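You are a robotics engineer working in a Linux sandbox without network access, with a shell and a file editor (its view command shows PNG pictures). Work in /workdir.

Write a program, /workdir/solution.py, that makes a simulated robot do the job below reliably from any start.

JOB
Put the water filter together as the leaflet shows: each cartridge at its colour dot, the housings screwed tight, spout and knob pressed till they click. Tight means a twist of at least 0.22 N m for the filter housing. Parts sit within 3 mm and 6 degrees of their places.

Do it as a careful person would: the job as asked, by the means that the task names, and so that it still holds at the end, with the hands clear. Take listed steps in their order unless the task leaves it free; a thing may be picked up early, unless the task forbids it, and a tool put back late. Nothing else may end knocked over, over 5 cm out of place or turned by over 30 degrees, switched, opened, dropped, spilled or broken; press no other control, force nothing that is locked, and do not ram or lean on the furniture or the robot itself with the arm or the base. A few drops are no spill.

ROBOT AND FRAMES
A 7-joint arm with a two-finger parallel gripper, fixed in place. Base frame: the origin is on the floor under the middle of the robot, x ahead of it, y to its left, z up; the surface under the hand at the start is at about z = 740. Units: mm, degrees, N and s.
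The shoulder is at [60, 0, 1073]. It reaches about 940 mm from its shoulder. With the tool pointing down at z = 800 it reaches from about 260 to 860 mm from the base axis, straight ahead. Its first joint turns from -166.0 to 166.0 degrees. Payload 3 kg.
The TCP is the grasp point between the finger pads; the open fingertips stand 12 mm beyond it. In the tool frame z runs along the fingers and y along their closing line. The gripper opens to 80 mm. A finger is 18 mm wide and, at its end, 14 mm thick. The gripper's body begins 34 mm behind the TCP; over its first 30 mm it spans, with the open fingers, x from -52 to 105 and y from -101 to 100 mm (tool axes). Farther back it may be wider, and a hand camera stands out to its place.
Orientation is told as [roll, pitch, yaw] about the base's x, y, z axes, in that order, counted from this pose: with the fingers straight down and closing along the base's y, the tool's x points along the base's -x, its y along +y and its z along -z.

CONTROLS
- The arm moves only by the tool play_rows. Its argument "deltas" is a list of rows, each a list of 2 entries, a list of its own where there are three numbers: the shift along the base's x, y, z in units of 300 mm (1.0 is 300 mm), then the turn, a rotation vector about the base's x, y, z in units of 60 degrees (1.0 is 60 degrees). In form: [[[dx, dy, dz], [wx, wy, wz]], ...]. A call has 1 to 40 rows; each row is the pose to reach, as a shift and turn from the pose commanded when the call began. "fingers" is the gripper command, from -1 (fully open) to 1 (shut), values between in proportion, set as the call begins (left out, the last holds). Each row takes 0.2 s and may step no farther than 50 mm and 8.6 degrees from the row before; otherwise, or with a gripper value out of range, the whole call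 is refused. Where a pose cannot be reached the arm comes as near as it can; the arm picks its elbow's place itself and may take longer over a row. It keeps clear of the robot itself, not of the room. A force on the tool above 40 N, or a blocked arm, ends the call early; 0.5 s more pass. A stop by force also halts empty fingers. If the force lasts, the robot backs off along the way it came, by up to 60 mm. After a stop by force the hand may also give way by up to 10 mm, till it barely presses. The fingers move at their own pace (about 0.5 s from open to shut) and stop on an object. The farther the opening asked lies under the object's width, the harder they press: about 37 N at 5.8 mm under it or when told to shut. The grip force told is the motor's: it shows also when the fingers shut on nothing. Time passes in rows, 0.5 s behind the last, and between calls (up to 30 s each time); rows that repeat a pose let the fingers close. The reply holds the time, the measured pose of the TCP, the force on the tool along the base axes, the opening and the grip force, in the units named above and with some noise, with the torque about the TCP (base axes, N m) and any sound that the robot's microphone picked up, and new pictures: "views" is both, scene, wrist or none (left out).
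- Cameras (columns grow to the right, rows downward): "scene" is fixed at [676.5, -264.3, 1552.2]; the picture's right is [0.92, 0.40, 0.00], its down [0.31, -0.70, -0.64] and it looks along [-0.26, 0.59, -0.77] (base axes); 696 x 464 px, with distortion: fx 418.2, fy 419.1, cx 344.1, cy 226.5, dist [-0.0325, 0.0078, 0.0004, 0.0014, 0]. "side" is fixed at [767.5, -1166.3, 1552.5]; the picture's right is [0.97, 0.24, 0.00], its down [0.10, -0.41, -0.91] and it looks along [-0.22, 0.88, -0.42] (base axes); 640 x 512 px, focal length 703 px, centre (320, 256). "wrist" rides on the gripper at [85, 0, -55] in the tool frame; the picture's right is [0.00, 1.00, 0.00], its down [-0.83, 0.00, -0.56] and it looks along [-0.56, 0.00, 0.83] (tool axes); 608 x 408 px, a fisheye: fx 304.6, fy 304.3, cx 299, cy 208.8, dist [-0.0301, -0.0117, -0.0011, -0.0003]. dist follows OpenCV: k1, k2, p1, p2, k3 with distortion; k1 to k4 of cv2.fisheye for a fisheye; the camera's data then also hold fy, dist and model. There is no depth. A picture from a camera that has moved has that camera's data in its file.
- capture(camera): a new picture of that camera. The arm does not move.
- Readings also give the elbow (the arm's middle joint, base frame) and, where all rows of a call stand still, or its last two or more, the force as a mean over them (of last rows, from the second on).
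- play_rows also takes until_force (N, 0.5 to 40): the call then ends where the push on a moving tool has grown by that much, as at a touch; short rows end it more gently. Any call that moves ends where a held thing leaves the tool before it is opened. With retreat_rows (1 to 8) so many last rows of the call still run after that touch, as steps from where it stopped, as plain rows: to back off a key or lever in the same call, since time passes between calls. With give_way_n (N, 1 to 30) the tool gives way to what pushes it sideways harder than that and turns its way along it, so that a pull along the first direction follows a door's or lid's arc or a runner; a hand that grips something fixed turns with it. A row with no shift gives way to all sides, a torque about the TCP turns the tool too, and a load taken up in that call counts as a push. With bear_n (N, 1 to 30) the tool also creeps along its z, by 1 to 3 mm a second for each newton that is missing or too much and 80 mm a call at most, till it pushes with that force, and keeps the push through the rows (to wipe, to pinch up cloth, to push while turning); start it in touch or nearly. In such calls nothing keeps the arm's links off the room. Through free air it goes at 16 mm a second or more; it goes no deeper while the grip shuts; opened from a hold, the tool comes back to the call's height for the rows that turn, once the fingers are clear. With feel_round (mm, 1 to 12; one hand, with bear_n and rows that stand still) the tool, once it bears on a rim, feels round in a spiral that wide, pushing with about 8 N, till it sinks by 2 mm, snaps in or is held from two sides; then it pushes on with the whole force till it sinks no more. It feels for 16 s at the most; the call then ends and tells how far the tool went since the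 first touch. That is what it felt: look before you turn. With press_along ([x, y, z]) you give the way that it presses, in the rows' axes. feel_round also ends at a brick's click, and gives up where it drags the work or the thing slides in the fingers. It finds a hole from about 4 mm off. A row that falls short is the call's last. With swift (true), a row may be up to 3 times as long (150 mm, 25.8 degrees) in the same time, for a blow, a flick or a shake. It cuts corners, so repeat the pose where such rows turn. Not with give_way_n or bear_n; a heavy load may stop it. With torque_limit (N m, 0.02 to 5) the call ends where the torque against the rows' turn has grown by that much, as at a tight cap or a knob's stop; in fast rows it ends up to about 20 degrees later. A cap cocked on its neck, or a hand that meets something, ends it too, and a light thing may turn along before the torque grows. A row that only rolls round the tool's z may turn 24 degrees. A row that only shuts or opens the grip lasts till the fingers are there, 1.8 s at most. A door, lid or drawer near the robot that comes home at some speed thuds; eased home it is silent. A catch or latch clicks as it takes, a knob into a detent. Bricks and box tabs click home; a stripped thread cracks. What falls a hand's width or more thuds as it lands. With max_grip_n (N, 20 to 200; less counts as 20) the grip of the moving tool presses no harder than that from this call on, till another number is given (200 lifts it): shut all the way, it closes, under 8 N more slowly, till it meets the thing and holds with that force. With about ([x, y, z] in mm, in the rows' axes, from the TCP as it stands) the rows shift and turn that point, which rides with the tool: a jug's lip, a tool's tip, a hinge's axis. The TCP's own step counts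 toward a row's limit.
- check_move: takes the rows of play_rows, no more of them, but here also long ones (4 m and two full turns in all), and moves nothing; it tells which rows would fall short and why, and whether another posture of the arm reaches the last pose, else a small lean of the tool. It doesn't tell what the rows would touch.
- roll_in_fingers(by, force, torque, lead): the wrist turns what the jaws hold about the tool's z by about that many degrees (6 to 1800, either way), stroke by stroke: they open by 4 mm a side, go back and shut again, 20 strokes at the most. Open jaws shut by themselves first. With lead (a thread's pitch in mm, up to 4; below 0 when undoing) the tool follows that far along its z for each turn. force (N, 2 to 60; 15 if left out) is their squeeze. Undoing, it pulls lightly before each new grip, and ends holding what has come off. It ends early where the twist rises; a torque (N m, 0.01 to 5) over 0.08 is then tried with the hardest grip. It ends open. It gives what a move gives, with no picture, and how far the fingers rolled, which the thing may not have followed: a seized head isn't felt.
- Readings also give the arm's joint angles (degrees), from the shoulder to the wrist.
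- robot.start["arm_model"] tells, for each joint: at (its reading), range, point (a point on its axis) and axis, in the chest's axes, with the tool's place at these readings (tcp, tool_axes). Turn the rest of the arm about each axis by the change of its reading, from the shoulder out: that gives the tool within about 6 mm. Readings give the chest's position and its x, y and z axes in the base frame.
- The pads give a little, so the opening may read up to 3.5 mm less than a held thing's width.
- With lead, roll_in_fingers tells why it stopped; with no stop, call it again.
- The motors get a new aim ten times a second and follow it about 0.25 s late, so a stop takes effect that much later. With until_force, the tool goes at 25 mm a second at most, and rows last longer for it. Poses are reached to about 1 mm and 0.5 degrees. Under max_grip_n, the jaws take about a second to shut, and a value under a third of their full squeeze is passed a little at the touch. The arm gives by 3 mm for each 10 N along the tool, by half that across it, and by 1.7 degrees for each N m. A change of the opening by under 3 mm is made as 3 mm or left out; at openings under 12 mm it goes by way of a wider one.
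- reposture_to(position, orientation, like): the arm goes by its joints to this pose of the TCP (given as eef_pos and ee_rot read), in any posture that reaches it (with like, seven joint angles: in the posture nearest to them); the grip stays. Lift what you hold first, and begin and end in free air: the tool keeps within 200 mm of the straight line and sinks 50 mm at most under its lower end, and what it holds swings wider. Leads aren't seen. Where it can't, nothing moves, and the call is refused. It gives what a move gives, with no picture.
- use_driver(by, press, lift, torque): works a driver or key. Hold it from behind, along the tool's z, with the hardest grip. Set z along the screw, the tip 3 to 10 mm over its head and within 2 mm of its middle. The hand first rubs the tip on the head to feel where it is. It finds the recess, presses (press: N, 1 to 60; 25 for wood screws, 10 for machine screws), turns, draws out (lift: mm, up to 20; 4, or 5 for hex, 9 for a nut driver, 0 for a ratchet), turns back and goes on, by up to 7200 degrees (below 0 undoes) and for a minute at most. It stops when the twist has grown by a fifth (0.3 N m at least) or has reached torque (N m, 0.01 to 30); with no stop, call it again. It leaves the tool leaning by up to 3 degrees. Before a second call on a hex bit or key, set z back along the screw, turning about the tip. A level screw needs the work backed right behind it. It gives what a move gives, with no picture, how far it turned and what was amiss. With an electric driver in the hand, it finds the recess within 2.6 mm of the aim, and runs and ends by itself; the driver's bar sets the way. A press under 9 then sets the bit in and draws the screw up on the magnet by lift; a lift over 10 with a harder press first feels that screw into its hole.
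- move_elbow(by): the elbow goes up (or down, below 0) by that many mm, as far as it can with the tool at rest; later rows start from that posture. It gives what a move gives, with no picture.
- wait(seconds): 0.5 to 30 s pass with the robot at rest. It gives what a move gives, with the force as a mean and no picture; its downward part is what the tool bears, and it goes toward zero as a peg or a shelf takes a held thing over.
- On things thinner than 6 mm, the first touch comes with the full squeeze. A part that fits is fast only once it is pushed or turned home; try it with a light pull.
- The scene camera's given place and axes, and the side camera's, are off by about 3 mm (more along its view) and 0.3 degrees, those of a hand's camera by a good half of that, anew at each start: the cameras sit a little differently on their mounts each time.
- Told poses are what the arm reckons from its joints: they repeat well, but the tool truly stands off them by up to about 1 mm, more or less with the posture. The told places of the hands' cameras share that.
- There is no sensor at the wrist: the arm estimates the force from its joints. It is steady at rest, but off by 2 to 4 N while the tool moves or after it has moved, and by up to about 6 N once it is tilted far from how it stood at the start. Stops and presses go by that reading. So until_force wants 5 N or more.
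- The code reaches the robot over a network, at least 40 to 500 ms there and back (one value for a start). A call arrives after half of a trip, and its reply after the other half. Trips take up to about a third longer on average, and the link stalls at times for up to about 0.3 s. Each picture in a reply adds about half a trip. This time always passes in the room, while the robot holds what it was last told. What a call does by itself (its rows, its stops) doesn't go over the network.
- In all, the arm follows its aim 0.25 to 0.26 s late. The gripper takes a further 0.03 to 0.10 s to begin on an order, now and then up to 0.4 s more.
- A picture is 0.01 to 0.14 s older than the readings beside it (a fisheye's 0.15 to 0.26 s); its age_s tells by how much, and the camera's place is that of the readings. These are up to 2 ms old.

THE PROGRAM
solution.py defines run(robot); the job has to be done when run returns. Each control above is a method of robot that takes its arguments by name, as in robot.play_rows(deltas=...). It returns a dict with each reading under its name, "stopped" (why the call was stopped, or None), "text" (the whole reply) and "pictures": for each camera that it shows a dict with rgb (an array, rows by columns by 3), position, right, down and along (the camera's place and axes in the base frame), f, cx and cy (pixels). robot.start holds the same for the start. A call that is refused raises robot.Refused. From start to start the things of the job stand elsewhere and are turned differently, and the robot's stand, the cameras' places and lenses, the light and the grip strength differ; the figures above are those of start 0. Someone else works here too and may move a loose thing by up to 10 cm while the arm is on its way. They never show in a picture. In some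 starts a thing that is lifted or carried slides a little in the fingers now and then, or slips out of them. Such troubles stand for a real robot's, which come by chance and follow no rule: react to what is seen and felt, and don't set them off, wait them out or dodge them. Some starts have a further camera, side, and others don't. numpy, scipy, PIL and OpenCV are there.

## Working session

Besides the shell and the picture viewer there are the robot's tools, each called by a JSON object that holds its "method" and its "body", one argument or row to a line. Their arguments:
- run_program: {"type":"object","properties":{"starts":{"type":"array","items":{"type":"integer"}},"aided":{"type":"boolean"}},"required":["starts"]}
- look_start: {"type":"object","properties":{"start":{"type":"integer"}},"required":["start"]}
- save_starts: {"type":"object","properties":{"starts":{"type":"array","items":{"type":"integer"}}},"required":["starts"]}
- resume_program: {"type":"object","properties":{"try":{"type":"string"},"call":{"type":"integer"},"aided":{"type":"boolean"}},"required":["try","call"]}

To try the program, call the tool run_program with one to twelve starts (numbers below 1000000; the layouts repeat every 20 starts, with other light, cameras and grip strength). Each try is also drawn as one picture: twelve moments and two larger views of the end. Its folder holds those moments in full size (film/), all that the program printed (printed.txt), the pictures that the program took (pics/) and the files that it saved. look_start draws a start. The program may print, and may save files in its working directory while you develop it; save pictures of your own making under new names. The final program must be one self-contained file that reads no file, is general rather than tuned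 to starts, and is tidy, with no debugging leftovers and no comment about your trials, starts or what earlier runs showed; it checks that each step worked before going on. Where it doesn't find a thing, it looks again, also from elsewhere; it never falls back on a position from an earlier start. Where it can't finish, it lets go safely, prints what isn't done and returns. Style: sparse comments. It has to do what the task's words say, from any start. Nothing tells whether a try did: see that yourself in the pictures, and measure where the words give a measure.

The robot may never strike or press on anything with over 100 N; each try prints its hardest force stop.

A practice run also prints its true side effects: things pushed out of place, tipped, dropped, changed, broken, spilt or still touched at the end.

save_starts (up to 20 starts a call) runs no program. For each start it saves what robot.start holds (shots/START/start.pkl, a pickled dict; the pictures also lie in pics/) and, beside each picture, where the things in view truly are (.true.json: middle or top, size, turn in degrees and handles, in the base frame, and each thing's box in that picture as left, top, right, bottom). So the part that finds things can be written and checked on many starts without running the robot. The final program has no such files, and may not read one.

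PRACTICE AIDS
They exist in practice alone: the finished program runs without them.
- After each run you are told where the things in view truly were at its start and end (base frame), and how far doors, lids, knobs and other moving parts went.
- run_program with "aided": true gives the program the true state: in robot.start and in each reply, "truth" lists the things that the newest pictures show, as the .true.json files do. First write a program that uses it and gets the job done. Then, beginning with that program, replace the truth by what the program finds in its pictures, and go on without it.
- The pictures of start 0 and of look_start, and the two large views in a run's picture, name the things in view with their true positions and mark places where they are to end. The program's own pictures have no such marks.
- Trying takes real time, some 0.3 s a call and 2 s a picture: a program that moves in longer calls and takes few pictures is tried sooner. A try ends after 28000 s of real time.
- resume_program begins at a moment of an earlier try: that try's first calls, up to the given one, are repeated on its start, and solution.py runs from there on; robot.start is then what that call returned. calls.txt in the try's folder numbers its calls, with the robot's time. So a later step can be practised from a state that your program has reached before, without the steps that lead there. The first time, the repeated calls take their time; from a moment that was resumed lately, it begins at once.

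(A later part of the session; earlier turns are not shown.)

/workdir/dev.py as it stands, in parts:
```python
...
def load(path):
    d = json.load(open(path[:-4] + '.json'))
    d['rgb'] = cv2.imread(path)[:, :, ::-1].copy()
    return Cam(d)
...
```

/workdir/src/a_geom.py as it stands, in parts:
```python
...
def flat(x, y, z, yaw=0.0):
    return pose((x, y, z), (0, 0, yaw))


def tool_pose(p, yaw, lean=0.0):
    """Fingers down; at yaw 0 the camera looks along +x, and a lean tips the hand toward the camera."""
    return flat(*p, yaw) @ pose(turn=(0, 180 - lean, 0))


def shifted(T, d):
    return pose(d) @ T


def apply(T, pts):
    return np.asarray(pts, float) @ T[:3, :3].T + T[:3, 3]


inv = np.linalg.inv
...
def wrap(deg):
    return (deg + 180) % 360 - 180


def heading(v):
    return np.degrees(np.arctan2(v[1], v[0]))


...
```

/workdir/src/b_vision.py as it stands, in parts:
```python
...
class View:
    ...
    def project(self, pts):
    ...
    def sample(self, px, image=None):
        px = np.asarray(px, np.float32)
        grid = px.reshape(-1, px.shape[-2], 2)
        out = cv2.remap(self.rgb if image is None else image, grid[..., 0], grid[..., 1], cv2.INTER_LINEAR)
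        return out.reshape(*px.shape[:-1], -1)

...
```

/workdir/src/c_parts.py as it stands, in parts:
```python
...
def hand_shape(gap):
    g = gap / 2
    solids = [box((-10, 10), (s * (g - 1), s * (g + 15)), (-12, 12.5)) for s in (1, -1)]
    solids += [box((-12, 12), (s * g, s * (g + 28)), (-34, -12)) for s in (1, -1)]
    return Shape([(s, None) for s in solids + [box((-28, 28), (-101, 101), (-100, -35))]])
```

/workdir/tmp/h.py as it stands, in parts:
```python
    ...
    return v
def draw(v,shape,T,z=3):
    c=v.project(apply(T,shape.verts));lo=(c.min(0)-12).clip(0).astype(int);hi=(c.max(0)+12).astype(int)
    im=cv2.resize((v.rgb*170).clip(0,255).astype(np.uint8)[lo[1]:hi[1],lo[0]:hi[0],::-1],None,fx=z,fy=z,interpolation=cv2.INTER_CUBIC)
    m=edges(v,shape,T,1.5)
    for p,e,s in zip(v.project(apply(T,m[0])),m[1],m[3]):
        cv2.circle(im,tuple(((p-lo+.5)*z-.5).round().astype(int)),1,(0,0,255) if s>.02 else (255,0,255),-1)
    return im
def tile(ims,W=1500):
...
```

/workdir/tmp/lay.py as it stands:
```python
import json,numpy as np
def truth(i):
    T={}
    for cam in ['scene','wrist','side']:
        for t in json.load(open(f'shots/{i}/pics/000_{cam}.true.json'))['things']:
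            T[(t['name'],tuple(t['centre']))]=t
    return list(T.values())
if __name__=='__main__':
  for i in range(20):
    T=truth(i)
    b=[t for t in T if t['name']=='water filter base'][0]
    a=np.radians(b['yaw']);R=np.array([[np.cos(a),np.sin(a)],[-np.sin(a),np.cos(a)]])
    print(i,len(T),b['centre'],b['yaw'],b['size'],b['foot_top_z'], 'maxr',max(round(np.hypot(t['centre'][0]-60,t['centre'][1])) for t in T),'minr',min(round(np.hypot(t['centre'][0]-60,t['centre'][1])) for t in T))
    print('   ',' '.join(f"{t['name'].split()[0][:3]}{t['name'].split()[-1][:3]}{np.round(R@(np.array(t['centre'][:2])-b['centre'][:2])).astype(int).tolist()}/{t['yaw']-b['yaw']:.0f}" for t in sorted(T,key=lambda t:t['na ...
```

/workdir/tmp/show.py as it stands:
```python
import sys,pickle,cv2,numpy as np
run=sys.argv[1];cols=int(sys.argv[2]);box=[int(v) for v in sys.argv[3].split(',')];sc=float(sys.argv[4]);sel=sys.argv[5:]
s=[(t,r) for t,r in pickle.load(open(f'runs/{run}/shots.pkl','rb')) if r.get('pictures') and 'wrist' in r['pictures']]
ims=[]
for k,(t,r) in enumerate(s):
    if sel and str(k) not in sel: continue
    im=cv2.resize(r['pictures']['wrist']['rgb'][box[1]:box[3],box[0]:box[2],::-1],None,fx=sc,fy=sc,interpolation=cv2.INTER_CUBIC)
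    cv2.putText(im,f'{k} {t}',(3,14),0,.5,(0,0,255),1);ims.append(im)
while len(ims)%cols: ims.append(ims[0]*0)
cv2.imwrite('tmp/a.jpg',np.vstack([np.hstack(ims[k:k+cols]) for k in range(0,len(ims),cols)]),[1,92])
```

```bash
cd /workdir; cat > src/d_arm.py <<'E'


# ---------------------------------------------------------------- the arm

SHOULDER = np.array([60.0, 0.0, 1073.0])
TRAVEL = 1000.0


def rotvec(R):
    return Rotation.from_matrix(R[:3, :3]).as_rotvec(degrees=True)


def roll_needed(T):
    """The last joint's angle at a pose, with the elbow upright."""
    return wrap(heading(T[:3, 3] - SHOULDER) - heading(T[:3, 1]) + 135) - 45


class Arm:
    def __init__(self, robot):
        self.robot, self.reply = robot, robot.start

    @property
    def pose(self):
        turn = Rotation.from_euler('xyz', self.reply['ee_rot'], degrees=True).as_rotvec(degrees=True)
        return pose(self.reply['eef_pos'], turn) @ pose(turn=(0, 180, 0))

    @property
    def gap(self):
        return self.reply['finger_gap']

    def rows(self, steps, gap=None, **options):
        """Plays (shift, turn) steps, given in mm and degrees from where the tool is."""
        if gap is not None:
            options['fingers'] = 1 - gap / 40
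        deltas = [[(np.array(d) / 300).tolist(), (np.array(w) / 60).tolist()] for d, w in steps]
        self.reply = self.robot.play_rows(deltas=deltas, **options)
        return not self.reply['stopped']

    def stay(self, count=1, **options):
        return self.rows([((0, 0, 0), (0, 0, 0))] * count, **options)

    def move(self, goal, step=45, spin=0.0, **options):
        """A straight move with eased ends; spin is the part of the turn that is made about the vertical."""
        start = self.pose
        shift = goal[:3, 3] - start[:3, 3]
        rest = rotvec(pose(turn=(0, 0, -spin)) @ goal @ inv(start))
        count = int(np.ceil(max(np.linalg.norm(shift) / step, (abs(spin) + np.linalg.norm(rest)) / 8, 1)))
        speed = np.r_[0.33, 0.67, np.ones(count - 2), 0.67, 0.33] if count > 2 else np.ones(count)
        share = np.cumsum(speed) / speed.sum()
        for part in np.array_split(share, np.ceil(max(len(share) / 38, abs(spin) / 150))):
            now = self.pose
            steps = [(start[:3, 3] + s * shift - now[:3, 3],
                      rotvec(pose(turn=(0, 0, s * spin)) @ pose(turn=s * rest) @ start @ inv(now))) for s in part]
            if not self.rows(steps + steps[-1:], **options):
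                return False
        return True

    def rise(self, z):
        lift = z - self.pose[2, 3]
        return lift < 3 or self.move(shifted(self.pose, (0, 0, lift)))

    def travel(self, goal, **options):
        """Up, then across to a pose over everything, turning the way that the wrist allows."""
        self.rise(min(goal[2, 3], TRAVEL + 70))
        now = self.pose
        spin = heading(goal[:3, 1]) - heading(now[:3, 1])
        swing = wrap(heading(goal[:3, 3] - SHOULDER) - heading(now[:3, 3] - SHOULDER))
        wanted = swing + self.reply['joint angles'][6] - roll_needed(goal)
        return self.move(goal, spin=wanted + wrap(spin - wanted), **options)
E
cat > e14.py <<'E'


import pickle
def run(robot):
    arm=Arm(robot); shots=[]
    things={(t['name'],tuple(t['centre'])):t for t in robot.start['truth']}.values()
    def look(tag,views='wrist'):
        arm.stay(views=views); shots.append((tag,arm.reply))
    def mid(name): return np.mean([t['centre'] for t in things if name in t['name']],0)
    az0=heading(arm.pose[:3,3]-SHOULDER)
    for az in (55,15,-25):
        p=flat(60,0,0,az)@[540,0,1100,1]
        arm.travel(tool_pose(p[:3],az,-20)); look('sweep','both' if az!=15 else 'wrist')
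    b=[t for t in things if 'base' in t['name']][0]
    B=flat(*b['centre'][:2],740,b['yaw'])@pose((0,-8,0))
    p=mid('filter housing')*.55+.45*mid('knob')
    for yaw in (b['yaw'],b['yaw']+90):
        arm.travel(tool_pose((*p[:2],1000),yaw)); look('right')
    for z,yaws in ((1000,(-10,90,190)),(870,(190,90,-10))):
        for yaw in yaws:
            T=tool_pose(apply(B,(0,-35 if yaw==90 else 0,z-740)),b['yaw']+yaw)
            if z==870 and yaw==190: arm.move(T,until_force=10)
            else: arm.travel(T)
            look('base')
    p=mid('cap')
    for yaw in (b['yaw']+90,b['yaw']+180):
        arm.travel(tool_pose((*p[:2],1000),yaw)); look('left')
    print([r['joint angles'] for t,r in shots][-1], [r['stopped'] for t,r in shots if r['stopped']])
    pickle.dump(shots,open('shots.pkl','wb'))
E
cat src/a_geom.py src/b_vision.py src/c_parts.py src/d_arm.py e14.py > solution.py
```

```text
(no output)
```

{"method": "run_program", "body": {
  "starts": [0,13],
  "aided": true
}}

```text
start 0: the program ran to its end; ended at 64 s after 28 calls; force stops 0; side effects: none; picture: runs/018_start0/film.png
truly, at the start (base frame, mm): water filter base middle [497.0, 378.0, 767.0], turned -41.0 degrees; housing seal middle [200.0, 460.0, 754.0], turned 54.0 degrees; sediment cartridge middle [208.0, 683.0, 794.0], turned 54.0 degrees; cartridge cap middle [174.0, 536.0, 750.0], turned 54.0 degrees; housing seal middle [254.0, 535.0, 754.0], turned 54.0 degrees; carbon cartridge middle [99.0, 534.0, 794.0], turned 54.0 degrees; cartridge cap middle [228.0, 611.0, 750.0], turned 54.0 degrees; housing seal middle [309.0, 609.0, 754.0], turned 54.0 degrees; mineral cartridge middle [153.0, 608.0, 794.0], turned 54.0 degrees; cartridge cap middle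 [269.0, 666.0, 750.0], turned 54.0 degrees; spout trim ring middle [618.0, 1.0, 750.0], turned 45.0 degrees; filter housing middle [562.0, 76.0, 805.0], turned 45.0 degrees; filter housing middle [627.0, 141.0, 805.0], turned 45.0 degrees; filter housing middle [692.0, 205.0, 805.0], turned 45.0 degrees; swivel spout middle [754.0, 128.0, 828.0], turned -45.0 degrees; valve knob middle [664.0, 46.0, 753.0], turned 45.0 degrees
truly, at the end (base frame, mm): water filter base middle [497.0, 378.0, 767.0], turned -41.0 degrees; housing seal middle [200.0, 460.0, 754.0], turned 54.0 degrees; sediment cartridge middle [208.0, 683.0, 794.0], turned 54.0 degrees; cartridge cap middle [174.0, 536.0, 750.0], turned 54.0 degrees; housing seal middle [254.0, 535.0, 754.0], turned 54.0 degrees; carbon cartridge middle [99.0, 534.0, 794.0], turned 54.0 degrees; cartridge cap middle [228.0, 611.0, 750.0], turned 54.0 degrees; housing seal middle [309.0, 609.0, 754.0], turned 54.0 degrees; mineral cartridge middle [153.0, 608.0, 794.0], turned 54.0 degrees; cartridge cap middle [269.0, 666.0, 750.0], turned 54.0 degrees; spout trim ring middle [618.0, 1.0, 750.0], turned 45.0 degrees; filter housing middle [562.0, 76.0, 805.0], turned 45.0 degrees; filter housing middle [627.0, 141.0, 805.0], turned 45.0 degrees; filter housing middle [692.0, 205.0, 805.0], turned 45.0 degrees; swivel spout middle [754.0, 128.0, 828.0], turned -45.0 degrees; valve knob middle [664.0, 46.0, 753.0], turned 45.0 degrees
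[81.1, 17.3, -6.8, 106.5, 2.3, 56.2, -65.7] []

start 13: the program ran to its end; ended at 67 s after 28 calls; force stops 0; side effects: none; picture: runs/018_start13/film.png
truly, at the start (base frame, mm): water filter base middle [509.0, -136.0, 767.0], turned -102.0 degrees; housing seal middle [361.0, 143.0, 754.0], turned -1.0 degrees; sediment cartridge middle [547.0, 265.0, 794.0], turned -1.0 degrees; cartridge cap middle [408.0, 209.0, 750.0], turned -1.0 degrees; housing seal middle [453.0, 142.0, 754.0], turned -1.0 degrees; carbon cartridge middle [363.0, 268.0, 794.0], turned -1.0 degrees; cartridge cap middle [500.0, 207.0, 750.0], turned -1.0 degrees; housing seal middle [545.0, 140.0, 754.0], turned -1.0 degrees; mineral cartridge middle [455.0, 267.0, 794.0], turned -1.0 degrees; cartridge cap middle [569.0, 206.0, 750.0], turned -1.0 degrees; spout trim ring middle [340.0, -485.0, 750.0], turned 0.0 degrees; filter housing middle [353.0, -392.0, 805.0], turned 0.0 degrees; filter housing middle [445.0, -392.0, 805.0], turned 0.0 degrees; filter housing middle [537.0, -392.0, 805.0], turned 0.0 degrees; swivel spout middle [526.0, -490.0, 828.0], turned -90.0 degrees; valve knob middle [405.0, -485.0, 753.0], turned 0.0 degrees
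truly, at the end (base frame, mm): water filter base middle [509.0, -136.0, 767.0], turned -102.0 degrees; housing seal middle [361.0, 143.0, 754.0], turned -1.0 degrees; sediment cartridge middle [547.0, 265.0, 794.0], turned -1.0 degrees; cartridge cap middle [408.0, 209.0, 750.0], turned -1.0 degrees; housing seal middle [453.0, 142.0, 754.0], turned -1.0 degrees; carbon cartridge middle [363.0, 268.0, 794.0], turned -1.0 degrees; cartridge cap middle [500.0, 207.0, 750.0], turned -1.0 degrees; housing seal middle [545.0, 140.0, 754.0], turned -1.0 degrees; mineral cartridge middle [455.0, 267.0, 794.0], turned -1.0 degrees; cartridge cap middle [569.0, 206.0, 750.0], turned -1.0 degrees; spout trim ring middle [340.0, -485.0, 750.0], turned 0.0 degrees; filter housing middle [353.0, -392.0, 805.0], turned 0.0 degrees; filter housing middle [445.0, -392.0, 805.0], turned 0.0 degrees; filter housing middle [537.0, -392.0, 805.0], turned 0.0 degrees; swivel spout middle [526.0, -490.0, 828.0], turned -90.0 degrees; valve knob middle [405.0, -485.0, 753.0], turned 0.0 degrees
[53.8, -7.0, -28.0, 136.9, -4.5, 49.5, -49.2] []
```

```bash
cd /workdir; python tmp/show.py 018_start0 4 0,0,608,408 0.78; python - <<'E'
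import pickle
for t,r in pickle.load(open('/workdir/runs/018_start13/shots.pkl','rb')): print(t,r['eef_pos'],r['ee_rot'],r['joint angles'])
E
```

```text
sweep [369.7, 442.1, 1100.1] [0.0, 20.1, 55.0] [34.1, 11.1, 22.8, 98.2, -3.5, 91.6, 2.9]
sweep [581.7, 140.2, 1099.7] [0.1, 19.9, 15.1] [11.9, 10.3, 3.4, 98.4, -0.4, 91.2, 0.3]
sweep [549.7, -228.4, 1100.0] [-0.2, 20.1, -25.2] [-10.2, 10.9, -16.1, 98.0, 2.3, 91.6, -1.8]
right [426.4, -434.2, 999.7] [-0.1, 0.0, -101.6] [-20.3, 9.1, -30.4, 119.4, 5.7, 52.8, 47.8]
right [427.5, -433.7, 1000.2] [0.1, 0.1, -12.4] [-26.8, 8.6, -23.5, 119.4, 4.3, 52.9, -40.3]
base [501.0, -134.1, 1000.1] [0.2, -0.3, -111.8] [-13.0, -9.5, -3.7, 140.8, -1.2, 48.5, 95.9]
base [467.2, -126.9, 999.7] [-0.4, 0.1, -12.2] [-3.8, -15.6, -13.4, 146.7, -5.3, 48.7, -1.0]
base [500.5, -134.7, 1000.5] [0.2, 0.2, 87.9] [7.8, -10.3, -24.6, 140.5, -5.9, 49.3, -100.3]
base [501.8, -133.9, 869.9] [0.1, -0.1, 88.2] [7.7, 7.6, -23.7, 144.8, 6.6, 28.5, -109.9]
base [467.2, -127.3, 869.9] [0.0, 0.1, -11.9] [14.0, 2.8, -30.9, 151.4, 3.2, 26.3, -7.8]
base [500.1, -134.3, 869.6] [0.0, -0.1, -111.9] [20.3, 8.5, -35.8, 145.1, 10.1, 28.4, 87.8]
left [491.6, 207.2, 1000.0] [-0.1, -0.2, -12.4] [50.7, -7.1, -24.8, 137.4, -4.2, 49.0, 41.2]
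left [493.0, 207.3, 1000.3] [0.0, 0.2, 78.2] [53.8, -7.0, -28.0, 136.9, -4.5, 49.5, -49.2]
```

View /workdir/tmp/a.jpg

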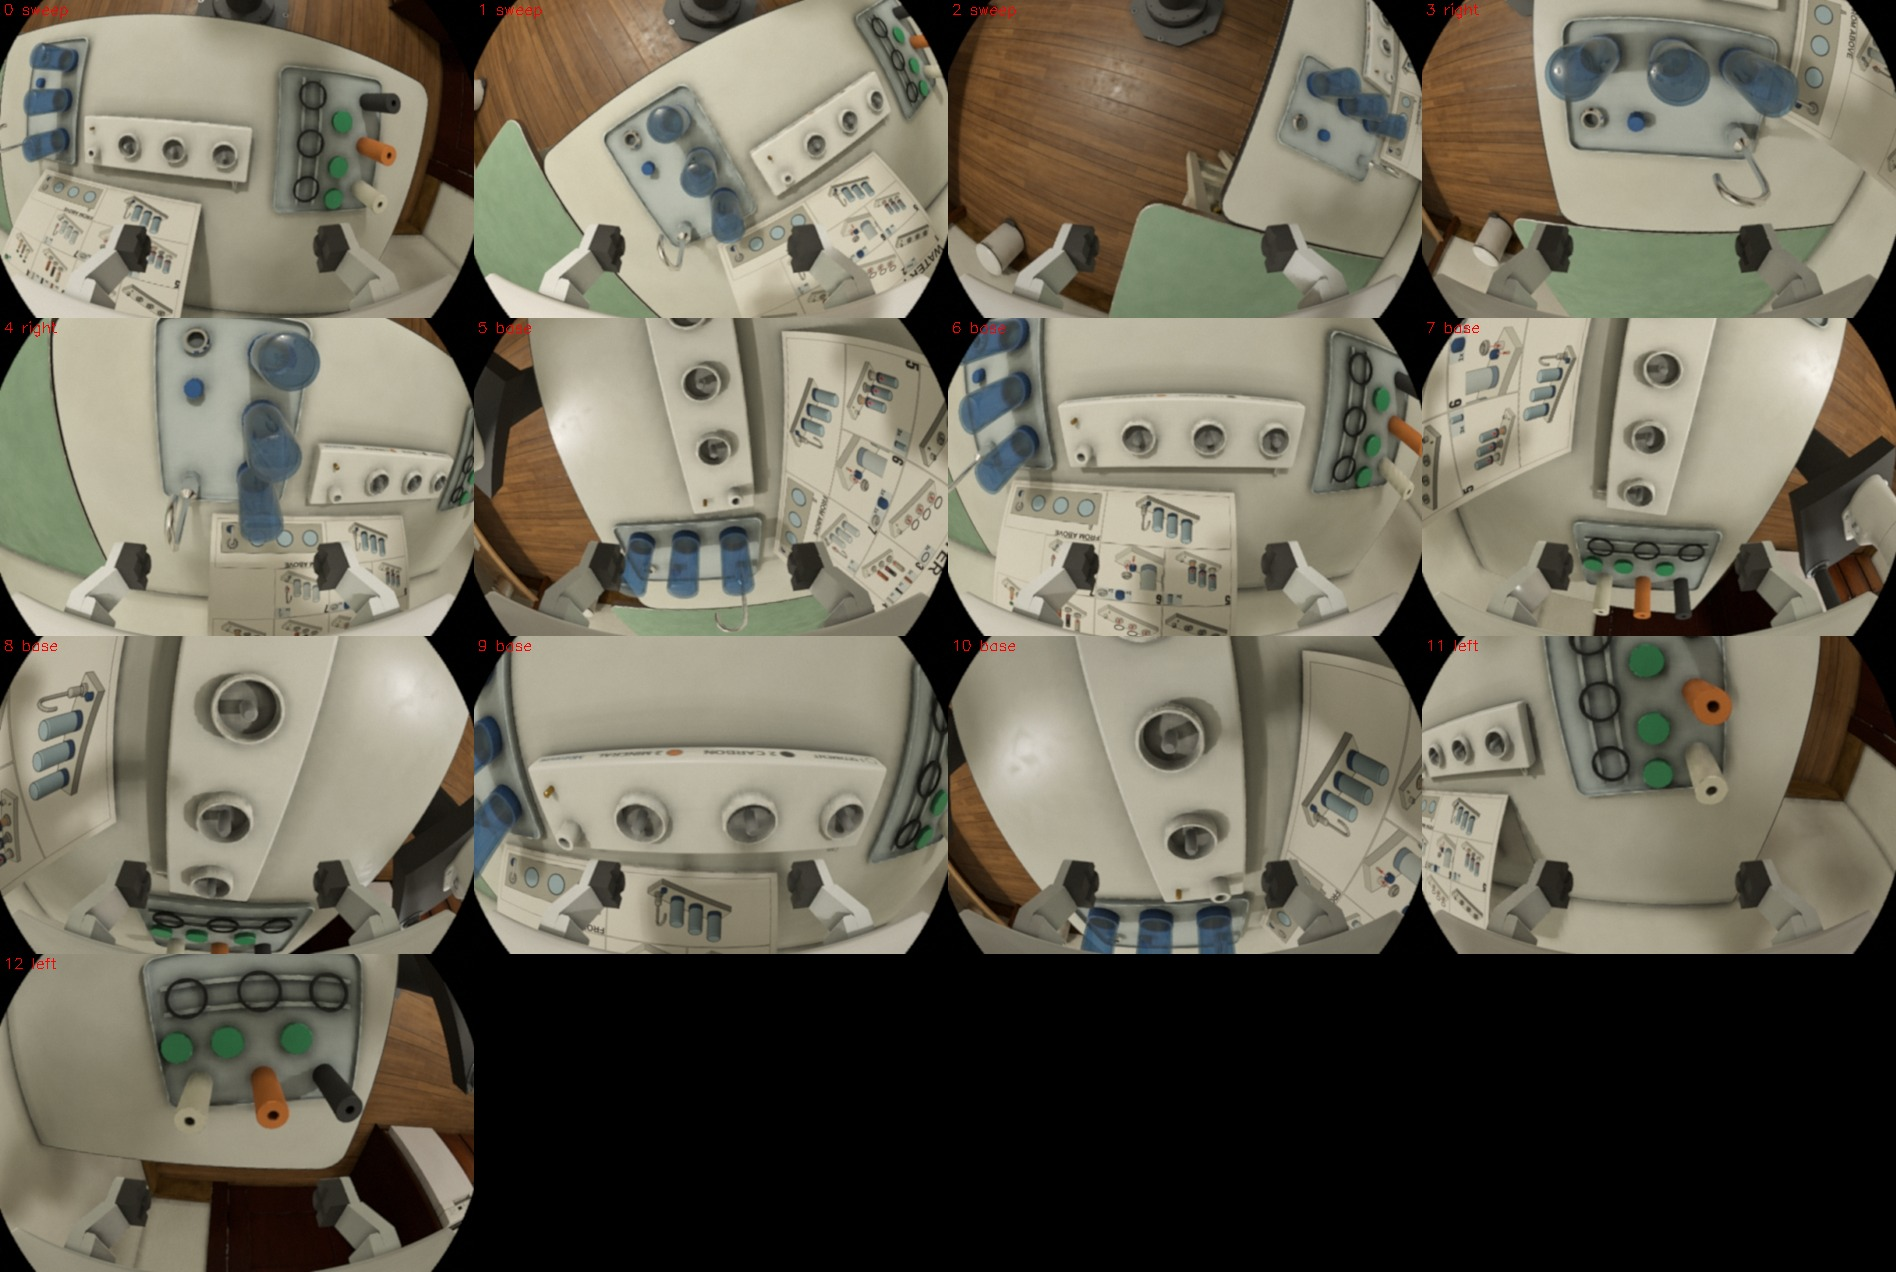

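{"method": "run_program", "body": {
  "starts": [2,6,8,10,11,16,17,19],
  "aided": true
}}

```text
start 2: the program ran to its end; ended at 68 s after 28 calls; force stops 0; side effects: none; picture: runs/019_start2/film.png
truly, at the start (base frame, mm): water filter base middle [412.0, 299.0, 767.0], turned -42.0 degrees; housing seal middle [126.0, 438.0, 754.0], turned 39.0 degrees; sediment cartridge middle [191.0, 651.0, 794.0], turned 39.0 degrees; cartridge cap middle [121.0, 518.0, 750.0], turned 39.0 degrees; housing seal middle [198.0, 495.0, 754.0], turned 39.0 degrees; carbon cartridge middle [48.0, 536.0, 794.0], turned 39.0 degrees; cartridge cap middle [192.0, 576.0, 750.0], turned 39.0 degrees; housing seal middle [270.0, 553.0, 754.0], turned 39.0 degrees; mineral cartridge middle [120.0, 593.0, 794.0], turned 39.0 degrees; cartridge cap middle [246.0, 619.0, 750.0], turned 39.0 degrees; spout trim ring middle [583.0, -32.0, 750.0], turned 45.0 degrees; filter housing middle [527.0, 43.0, 805.0], turned 45.0 degrees; filter housing middle [592.0, 108.0, 805.0], turned 45.0 degrees; filter housing middle [657.0, 173.0, 805.0], turned 45.0 degrees; swivel spout middle [719.0, 96.0, 828.0], turned -45.0 degrees; valve knob middle [629.0, 14.0, 753.0], turned 45.0 degrees
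truly, at the end (base frame, mm): water filter base middle [412.0, 299.0, 767.0], turned -42.0 degrees; housing seal middle [126.0, 438.0, 754.0], turned 39.0 degrees; sediment cartridge middle [191.0, 651.0, 794.0], turned 39.0 degrees; cartridge cap middle [121.0, 518.0, 750.0], turned 39.0 degrees; housing seal middle [198.0, 495.0, 754.0], turned 39.0 degrees; carbon cartridge middle [48.0, 536.0, 794.0], turned 39.0 degrees; cartridge cap middle [192.0, 576.0, 750.0], turned 39.0 degrees; housing seal middle [270.0, 553.0, 754.0], turned 39.0 degrees; mineral cartridge middle [120.0, 593.0, 794.0], turned 39.0 degrees; cartridge cap middle [246.0, 619.0, 750.0], turned 39.0 degrees; spout trim ring middle [583.0, -32.0, 750.0], turned 45.0 degrees; filter housing middle [527.0, 43.0, 805.0], turned 45.0 degrees; filter housing middle [592.0, 108.0, 805.0], turned 45.0 degrees; filter housing middle [657.0, 173.0, 805.0], turned 45.0 degrees; swivel spout middle [719.0, 96.0, 828.0], turned -45.0 degrees; valve knob middle [629.0, 14.0, 753.0], turned 45.0 degrees
[113.6, 13.1, -37.7, 115.8, 9.9, 54.0, -67.3] []

start 6: the program ran to its end; ended at 64 s after 28 calls; force stops 0; side effects: none; picture: runs/019_start6/film.png
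truly, at the start (base frame, mm): water filter base middle [457.0, -83.0, 767.0], turned -89.0 degrees; housing seal middle [301.0, 189.0, 754.0], turned -3.0 degrees; sediment cartridge middle [491.0, 304.0, 794.0], turned -3.0 degrees; cartridge cap middle [350.0, 253.0, 750.0], turned -3.0 degrees; housing seal middle [392.0, 184.0, 754.0], turned -3.0 degrees; carbon cartridge middle [307.0, 314.0, 794.0], turned -3.0 degrees; cartridge cap middle [442.0, 248.0, 750.0], turned -3.0 degrees; housing seal middle [484.0, 179.0, 754.0], turned -3.0 degrees; mineral cartridge middle [399.0, 309.0, 794.0], turned -3.0 degrees; cartridge cap middle [511.0, 244.0, 750.0], turned -3.0 degrees; spout trim ring middle [290.0, -435.0, 750.0], turned 0.0 degrees; filter housing middle [303.0, -342.0, 805.0], turned 0.0 degrees; filter housing middle [395.0, -342.0, 805.0], turned 0.0 degrees; filter housing middle [487.0, -342.0, 805.0], turned 0.0 degrees; swivel spout middle [476.0, -440.0, 828.0], turned -90.0 degrees; valve knob middle [355.0, -435.0, 753.0], turned 0.0 degrees
truly, at the end (base frame, mm): water filter base middle [457.0, -83.0, 767.0], turned -89.0 degrees; housing seal middle [301.0, 189.0, 754.0], turned -3.0 degrees; sediment cartridge middle [491.0, 304.0, 794.0], turned -3.0 degrees; cartridge cap middle [350.0, 253.0, 750.0], turned -3.0 degrees; housing seal middle [392.0, 184.0, 754.0], turned -3.0 degrees; carbon cartridge middle [307.0, 314.0, 794.0], turned -3.0 degrees; cartridge cap middle [442.0, 248.0, 750.0], turned -3.0 degrees; housing seal middle [484.0, 179.0, 754.0], turned -3.0 degrees; mineral cartridge middle [399.0, 309.0, 794.0], turned -3.0 degrees; cartridge cap middle [511.0, 244.0, 750.0], turned -3.0 degrees; spout trim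 ring middle [290.0, -435.0, 750.0], turned 0.0 degrees; filter housing middle [303.0, -342.0, 805.0], turned 0.0 degrees; filter housing middle [395.0, -342.0, 805.0], turned 0.0 degrees; filter housing middle [487.0, -342.0, 805.0], turned 0.0 degrees; swivel spout middle [476.0, -440.0, 828.0], turned -90.0 degrees; valve knob middle [355.0, -435.0, 753.0], turned 0.0 degrees
[58.8, -12.5, -25.1, 142.7, -6.9, 48.8, -52.2] []

start 8: the program ran to its end; ended at 64 s after 27 calls; force stops 0; side effects: none; picture: runs/019_start8/film.png
truly, at the start (base frame, mm): water filter base middle [516.0, 325.0, 767.0], turned -45.0 degrees; housing seal middle [206.0, 442.0, 754.0], turned 42.0 degrees; sediment cartridge middle [257.0, 658.0, 794.0], turned 42.0 degrees; cartridge cap middle [195.0, 521.0, 750.0], turned 42.0 degrees; housing seal middle [274.0, 504.0, 754.0], turned 42.0 degrees; carbon cartridge middle [122.0, 534.0, 794.0], turned 42.0 degrees; cartridge cap middle [263.0, 584.0, 750.0], turned 42.0 degrees; housing seal middle [342.0, 566.0, 754.0], turned 42.0 degrees; mineral cartridge middle [190.0, 596.0, 794.0], turned 42.0 degrees; cartridge cap middle [314.0, 630.0, 750.0], turned 42.0 degrees; spout trim ring middle [654.0, -32.0, 750.0], turned 45.0 degrees; filter housing middle [598.0, 43.0, 805.0], turned 45.0 degrees; filter housing middle [663.0, 108.0, 805.0], turned 45.0 degrees; filter housing middle [728.0, 173.0, 805.0], turned 45.0 degrees; swivel spout middle [789.0, 96.0, 828.0], turned -45.0 degrees; valve knob middle [700.0, 14.0, 753.0], turned 45.0 degrees
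truly, at the end (base frame, mm): water filter base middle [516.0, 325.0, 767.0], turned -45.0 degrees; housing seal middle [206.0, 442.0, 754.0], turned 42.0 degrees; sediment cartridge middle [257.0, 658.0, 794.0], turned 42.0 degrees; cartridge cap middle [195.0, 521.0, 750.0], turned 42.0 degrees; housing seal middle [274.0, 504.0, 754.0], turned 42.0 degrees; carbon cartridge middle [122.0, 534.0, 794.0], turned 42.0 degrees; cartridge cap middle [263.0, 584.0, 750.0], turned 42.0 degrees; housing seal middle [342.0, 566.0, 754.0], turned 42.0 degrees; mineral cartridge middle [190.0, 596.0, 794.0], turned 42.0 degrees; cartridge cap middle [314.0, 630.0, 750.0], turned 42.0 degrees; spout trim ring middle [654.0, -32.0, 750.0], turned 45.0 degrees; filter housing middle [598.0, 43.0, 805.0], turned 45.0 degrees; filter housing middle [663.0, 108.0, 805.0], turned 45.0 degrees; filter housing middle [728.0, 173.0, 805.0], turned 45.0 degrees; swivel spout middle [789.0, 96.0, 828.0], turned -45.0 degrees; valve knob middle [700.0, 14.0, 753.0], turned 45.0 degrees
[67.9, 14.7, 3.5, 109.9, -1.0, 55.3, -63.2] []

start 10: the program ran to its end; ended at 70 s after 28 calls; force stops 0; side effects: none; picture: runs/019_start10/film.png
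truly, at the start (base frame, mm): water filter base middle [457.0, 412.0, 767.0], turned -36.0 degrees; housing seal middle [185.0, 530.0, 754.0], turned 47.0 degrees; sediment cartridge middle [219.0, 750.0, 794.0], turned 47.0 degrees; cartridge cap middle [168.0, 609.0, 750.0], turned 47.0 degrees; housing seal middle [248.0, 597.0, 754.0], turned 47.0 degrees; carbon cartridge middle [94.0, 615.0, 794.0], turned 47.0 degrees; cartridge cap middle [231.0, 676.0, 750.0], turned 47.0 degrees; housing seal middle [311.0, 665.0, 754.0], turned 47.0 degrees; mineral cartridge middle [157.0, 683.0, 794.0], turned 47.0 degrees; cartridge cap middle [278.0, 727.0, 750.0], turned 47.0 degrees; spout trim ring middle [619.0, 74.0, 750.0], turned 45.0 degrees; filter housing middle [562.0, 149.0, 805.0], turned 45.0 degrees; filter housing middle [627.0, 214.0, 805.0], turned 45.0 degrees; filter housing middle [692.0, 279.0, 805.0], turned 45.0 degrees; swivel spout middle [754.0, 202.0, 828.0], turned -45.0 degrees; valve knob middle [665.0, 120.0, 753.0], turned 45.0 degrees
truly, at the end (base frame, mm): water filter base middle [457.0, 412.0, 767.0], turned -36.0 degrees; housing seal middle [185.0, 530.0, 754.0], turned 47.0 degrees; sediment cartridge middle [219.0, 750.0, 794.0], turned 47.0 degrees; cartridge cap middle [168.0, 609.0, 750.0], turned 47.0 degrees; housing seal middle [248.0, 597.0, 754.0], turned 47.0 degrees; carbon cartridge middle [94.0, 615.0, 794.0], turned 47.0 degrees; cartridge cap middle [231.0, 676.0, 750.0], turned 47.0 degrees; housing seal middle [311.0, 665.0, 754.0], turned 47.0 degrees; mineral cartridge middle [157.0, 683.0, 794.0], turned 47.0 degrees; cartridge cap middle [278.0, 727.0, 750.0], turned 47.0 degrees; spout trim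 ring middle [619.0, 74.0, 750.0], turned 45.0 degrees; filter housing middle [562.0, 149.0, 805.0], turned 45.0 degrees; filter housing middle [627.0, 214.0, 805.0], turned 45.0 degrees; filter housing middle [692.0, 279.0, 805.0], turned 45.0 degrees; swivel spout middle [754.0, 202.0, 828.0], turned -45.0 degrees; valve knob middle [665.0, 120.0, 753.0], turned 45.0 degrees
[68.3, 29.0, 9.6, 88.7, -5.4, 62.6, -64.8] []

start 11: the program ran to its end; ended at 61 s after 28 calls; force stops 0; side effects: none; picture: runs/019_start11/film.png
truly, at the start (base frame, mm): water filter base middle [527.0, 337.0, 767.0], turned -42.0 degrees; housing seal middle [272.0, 460.0, 754.0], turned 43.0 degrees; sediment cartridge middle [320.0, 677.0, 794.0], turned 43.0 degrees; cartridge cap middle [260.0, 540.0, 750.0], turned 43.0 degrees; housing seal middle [339.0, 523.0, 754.0], turned 43.0 degrees; carbon cartridge middle [186.0, 551.0, 794.0], turned 43.0 degrees; cartridge cap middle [327.0, 603.0, 750.0], turned 43.0 degrees; housing seal middle [406.0, 586.0, 754.0], turned 43.0 degrees; mineral cartridge middle [253.0, 614.0, 794.0], turned 43.0 degrees; cartridge cap middle [377.0, 650.0, 750.0], turned 43.0 degrees; spout trim ring middle [689.0, 4.0, 750.0], turned 45.0 degrees; filter housing middle [633.0, 78.0, 805.0], turned 45.0 degrees; filter housing middle [698.0, 144.0, 805.0], turned 45.0 degrees; filter housing middle [763.0, 209.0, 805.0], turned 45.0 degrees; swivel spout middle [825.0, 132.0, 828.0], turned -45.0 degrees; valve knob middle [735.0, 49.0, 753.0], turned 45.0 degrees
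truly, at the end (base frame, mm): water filter base middle [527.0, 337.0, 767.0], turned -42.0 degrees; housing seal middle [272.0, 460.0, 754.0], turned 43.0 degrees; sediment cartridge middle [320.0, 677.0, 794.0], turned 43.0 degrees; cartridge cap middle [260.0, 540.0, 750.0], turned 43.0 degrees; housing seal middle [339.0, 523.0, 754.0], turned 43.0 degrees; carbon cartridge middle [186.0, 551.0, 794.0], turned 43.0 degrees; cartridge cap middle [327.0, 603.0, 750.0], turned 43.0 degrees; housing seal middle [406.0, 586.0, 754.0], turned 43.0 degrees; mineral cartridge middle [253.0, 614.0, 794.0], turned 43.0 degrees; cartridge cap middle [377.0, 650.0, 750.0], turned 43.0 degrees; spout trim ring middle [689.0, 4.0, 750.0], turned 45.0 degrees; filter housing middle [633.0, 78.0, 805.0], turned 45.0 degrees; filter housing middle [698.0, 144.0, 805.0], turned 45.0 degrees; filter housing middle [763.0, 209.0, 805.0], turned 45.0 degrees; swivel spout middle [825.0, 132.0, 828.0], turned -45.0 degrees; valve knob middle [735.0, 49.0, 753.0], turned 45.0 degrees
[72.4, 21.9, -6.8, 99.5, 2.7, 58.9, -73.0] []

start 16: the program ran to its end; ended at 62 s after 28 calls; force stops 0; side effects: none; picture: runs/019_start16/film.png
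truly, at the start (base frame, mm): water filter base middle [439.0, 393.0, 767.0], turned -43.0 degrees; housing seal middle [143.0, 491.0, 754.0], turned 41.0 degrees; sediment cartridge middle [200.0, 706.0, 794.0], turned 41.0 degrees; cartridge cap middle [135.0, 571.0, 750.0], turned 41.0 degrees; housing seal middle [213.0, 551.0, 754.0], turned 41.0 degrees; carbon cartridge middle [61.0, 585.0, 794.0], turned 41.0 degrees; cartridge cap middle [204.0, 631.0, 750.0], turned 41.0 degrees; housing seal middle [282.0, 612.0, 754.0], turned 41.0 degrees; mineral cartridge middle [131.0, 646.0, 794.0], turned 41.0 degrees; cartridge cap middle [256.0, 677.0, 750.0], turned 41.0 degrees; spout trim ring middle [583.0, 39.0, 750.0], turned 45.0 degrees; filter housing middle [527.0, 114.0, 805.0], turned 45.0 degrees; filter housing middle [592.0, 179.0, 805.0], turned 45.0 degrees; filter housing middle [657.0, 244.0, 805.0], turned 45.0 degrees; swivel spout middle [719.0, 167.0, 828.0], turned -45.0 degrees; valve knob middle [629.0, 85.0, 753.0], turned 45.0 degrees
truly, at the end (base frame, mm): water filter base middle [439.0, 393.0, 767.0], turned -43.0 degrees; housing seal middle [143.0, 491.0, 754.0], turned 41.0 degrees; sediment cartridge middle [200.0, 706.0, 794.0], turned 41.0 degrees; cartridge cap middle [135.0, 571.0, 750.0], turned 41.0 degrees; housing seal middle [213.0, 551.0, 754.0], turned 41.0 degrees; carbon cartridge middle [61.0, 585.0, 794.0], turned 41.0 degrees; cartridge cap middle [204.0, 631.0, 750.0], turned 41.0 degrees; housing seal middle [282.0, 612.0, 754.0], turned 41.0 degrees; mineral cartridge middle [131.0, 646.0, 794.0], turned 41.0 degrees; cartridge cap middle [256.0, 677.0, 750.0], turned 41.0 degrees; spout trim ring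 middle [583.0, 39.0, 750.0], turned 45.0 degrees; filter housing middle [527.0, 114.0, 805.0], turned 45.0 degrees; filter housing middle [592.0, 179.0, 805.0], turned 45.0 degrees; filter housing middle [657.0, 244.0, 805.0], turned 45.0 degrees; swivel spout middle [719.0, 167.0, 828.0], turned -45.0 degrees; valve knob middle [629.0, 85.0, 753.0], turned 45.0 degrees
[56.9, 21.3, 23.1, 102.3, -9.8, 58.3, -53.3] []

start 17: the program ran to its end; ended at 61 s after 28 calls; force stops 0; side effects: none; picture: runs/019_start17/film.png
truly, at the start (base frame, mm): water filter base middle [423.0, -31.0, 767.0], turned -78.0 degrees; housing seal middle [306.0, 264.0, 754.0], turned -6.0 degrees; sediment cartridge middle [501.0, 370.0, 794.0], turned -6.0 degrees; cartridge cap middle [358.0, 325.0, 750.0], turned -6.0 degrees; housing seal middle [397.0, 255.0, 754.0], turned -6.0 degrees; carbon cartridge middle [318.0, 388.0, 794.0], turned -6.0 degrees; cartridge cap middle [450.0, 316.0, 750.0], turned -6.0 degrees; housing seal middle [489.0, 245.0, 754.0], turned -6.0 degrees; mineral cartridge middle [410.0, 379.0, 794.0], turned -6.0 degrees; cartridge cap middle [518.0, 309.0, 750.0], turned -6.0 degrees; spout trim ring middle [290.0, -385.0, 750.0], turned 0.0 degrees; filter housing middle [303.0, -292.0, 805.0], turned 0.0 degrees; filter housing middle [395.0, -292.0, 805.0], turned 0.0 degrees; filter housing middle [487.0, -292.0, 805.0], turned 0.0 degrees; swivel spout middle [476.0, -390.0, 828.0], turned -90.0 degrees; valve knob middle [355.0, -385.0, 753.0], turned 0.0 degrees
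truly, at the end (base frame, mm): water filter base middle [423.0, -31.0, 767.0], turned -78.0 degrees; housing seal middle [306.0, 264.0, 754.0], turned -6.0 degrees; sediment cartridge middle [501.0, 370.0, 794.0], turned -6.0 degrees; cartridge cap middle [358.0, 325.0, 750.0], turned -6.0 degrees; housing seal middle [397.0, 255.0, 754.0], turned -6.0 degrees; carbon cartridge middle [318.0, 388.0, 794.0], turned -6.0 degrees; cartridge cap middle [450.0, 316.0, 750.0], turned -6.0 degrees; housing seal middle [489.0, 245.0, 754.0], turned -6.0 degrees; mineral cartridge middle [410.0, 379.0, 794.0], turned -6.0 degrees; cartridge cap middle [518.0, 309.0, 750.0], turned -6.0 degrees; spout trim ring middle [290.0, -385.0, 750.0], turned 0.0 degrees; filter housing middle [303.0, -292.0, 805.0], turned 0.0 degrees; filter housing middle [395.0, -292.0, 805.0], turned 0.0 degrees; filter housing middle [487.0, -292.0, 805.0], turned 0.0 degrees; swivel spout middle [476.0, -390.0, 828.0], turned -90.0 degrees; valve knob middle [355.0, -385.0, 753.0], turned 0.0 degrees
[24.8, -3.7, 14.6, 134.0, 1.6, 49.6, -63.9] []

start 19: the program ran to its end; ended at 67 s after 27 calls; force stops 0; side effects: none; picture: runs/019_start19/film.png
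truly, at the start (base frame, mm): water filter base middle [437.0, -183.0, 767.0], turned -89.0 degrees; housing seal middle [306.0, 104.0, 754.0], turned -1.0 degrees; sediment cartridge middle [492.0, 227.0, 794.0], turned -1.0 degrees; cartridge cap middle [353.0, 169.0, 750.0], turned -1.0 degrees; housing seal middle [398.0, 103.0, 754.0], turned -1.0 degrees; carbon cartridge middle [308.0, 229.0, 794.0], turned -1.0 degrees; cartridge cap middle [445.0, 168.0, 750.0], turned -1.0 degrees; housing seal middle [490.0, 102.0, 754.0], turned -1.0 degrees; mineral cartridge middle [400.0, 228.0, 794.0], turned -1.0 degrees; cartridge cap middle [514.0, 168.0, 750.0], turned -1.0 degrees; spout trim ring middle [290.0, -535.0, 750.0], turned 0.0 degrees; filter housing middle [303.0, -442.0, 805.0], turned 0.0 degrees; filter housing middle [395.0, -442.0, 805.0], turned 0.0 degrees; filter housing middle [487.0, -442.0, 805.0], turned 0.0 degrees; swivel spout middle [476.0, -540.0, 828.0], turned -90.0 degrees; valve knob middle [355.0, -535.0, 753.0], turned 0.0 degrees
truly, at the end (base frame, mm): water filter base middle [437.0, -183.0, 767.0], turned -89.0 degrees; housing seal middle [306.0, 104.0, 754.0], turned -1.0 degrees; sediment cartridge middle [492.0, 227.0, 794.0], turned -1.0 degrees; cartridge cap middle [353.0, 169.0, 750.0], turned -1.0 degrees; housing seal middle [398.0, 103.0, 754.0], turned -1.0 degrees; carbon cartridge middle [308.0, 229.0, 794.0], turned -1.0 degrees; cartridge cap middle [445.0, 168.0, 750.0], turned -1.0 degrees; housing seal middle [490.0, 102.0, 754.0], turned -1.0 degrees; mineral cartridge middle [400.0, 228.0, 794.0], turned -1.0 degrees; cartridge cap middle [514.0, 168.0, 750.0], turned -1.0 degrees; spout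 trim ring middle [290.0, -535.0, 750.0], turned 0.0 degrees; filter housing middle [303.0, -442.0, 805.0], turned 0.0 degrees; filter housing middle [395.0, -442.0, 805.0], turned 0.0 degrees; filter housing middle [487.0, -442.0, 805.0], turned 0.0 degrees; swivel spout middle [476.0, -540.0, 828.0], turned -90.0 degrees; valve knob middle [355.0, -535.0, 753.0], turned 0.0 degrees
[66.5, -23.8, -42.5, 148.6, -20.5, 50.8, -51.3] []
```

```bash
cd /workdir; cat > tmp/d.py <<'E'
import pickle,sys,glob,time
sys.path.insert(0,'tmp')
from lay import truth
for f in ('a_geom','b_vision','c_parts','d_arm'): exec(open(f'src/{f}.py').read())
exec('def draw'+open('tmp/h.py').read().split('def draw')[1])
def tool(r): return pose(r['eef_pos'],Rotation.from_euler('xyz',r['ee_rot'],degrees=True).as_rotvec(degrees=True))@pose(turn=(0,180,0))
def view(r,cam='wrist',he=np.zeros(6),white=None):
    v=View(r['pictures'][cam],white);R=tool(r)[:3,:3]
    if cam=='wrist':
        v.eye=v.eye+R@he[:3];v.axes=v.axes@(R@pose(turn=he[3:])[:3,:3]@R.T).T
    v.blockers=[(hand_shape(r['finger_gap']),tool(r))]
    return v
SETS={int(d.split('start')[1]):d for d in glob.glob('runs/01[89]_start*')}
def shots(i): return pickle.load(open(SETS[i]+'/shots.pkl','rb'))
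KIND={'housing seal':'seal','sediment cartridge':'sediment','carbon cartridge':'carbon','mineral cartridge':'mineral','cartridge cap':'cap','filter housing':'housing','valve knob':'knob','spout trim ring':'trim','swivel spout':'spout','water filter base':'base'}
def true_pose(t):
    k=KIND[t['name']];T=flat(*t['centre'][:2],t['foot_top_z'][0],t['yaw'])
    if k=='base': T=T@pose((0,-8,0))
    if k=='spout': T=T@pose((0,23.5,0),(0,0,-90))
    return k,T
def true_things(i):
    o={}
    for t in truth(i%20):
        k,T=true_pose(t);o.setdefault(k,[]).append(T)
    return o
def rect(v,T,xs,ys,z,res=.5):
    X,Y=np.meshgrid(np.arange(*xs,res),np.arange(*ys,res)[::-1])
    P=apply(T,np.stack([X,Y,0*X],-1));P[...,2]=z
    im=(v.sample(v.project(P))*170).clip(0,255).astype(np.uint8)[...,::-1].copy()
    for x in range(-400,400,20):
        if xs[0]<x<xs[1]: u=int((x-xs[0])/res);cv2.line(im,(u,0),(u,8),(0,0,255));cv2.putText(im,str(x),(u-10,20),0,.33,(0,0,255))
        if ys[0]<x<ys[1]: u=int((ys[1]-x)/res);cv2.line(im,(0,u),(8,u),(0,0,255));cv2.putText(im,str(x),(10,u+4),0,.33,(0,0,255))
    return im
E
python - <<'E'
exec(open('tmp/d.py').read())
S=shots(17);W=true_things(17)
he=np.array([-1.47,1.83,0,-0.05,-0.02,-0.07])
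L=W['mineral'][0]@pose((0,-63,0)); R=sorted(W['housing'],key=lambda T:T[0,3])[1]@pose((0,-46,0))
ims=[rect(view(S[12][1],he=he),L,(-170,170),(-130,130),752,.4),rect(view(S[0][1],he=he),L,(-170,170),(-130,130),752,.4),rect(view(S[3][1],he=he),R,(-170,170),(-130,130),752,.4),rect(view(S[4][1],he=he),R,(-170,170),(-130,130),752,.4)]
cv2.imwrite('tmp/a.jpg',tile(ims,1700),[1,90])
E
```

```text
(no output)
```

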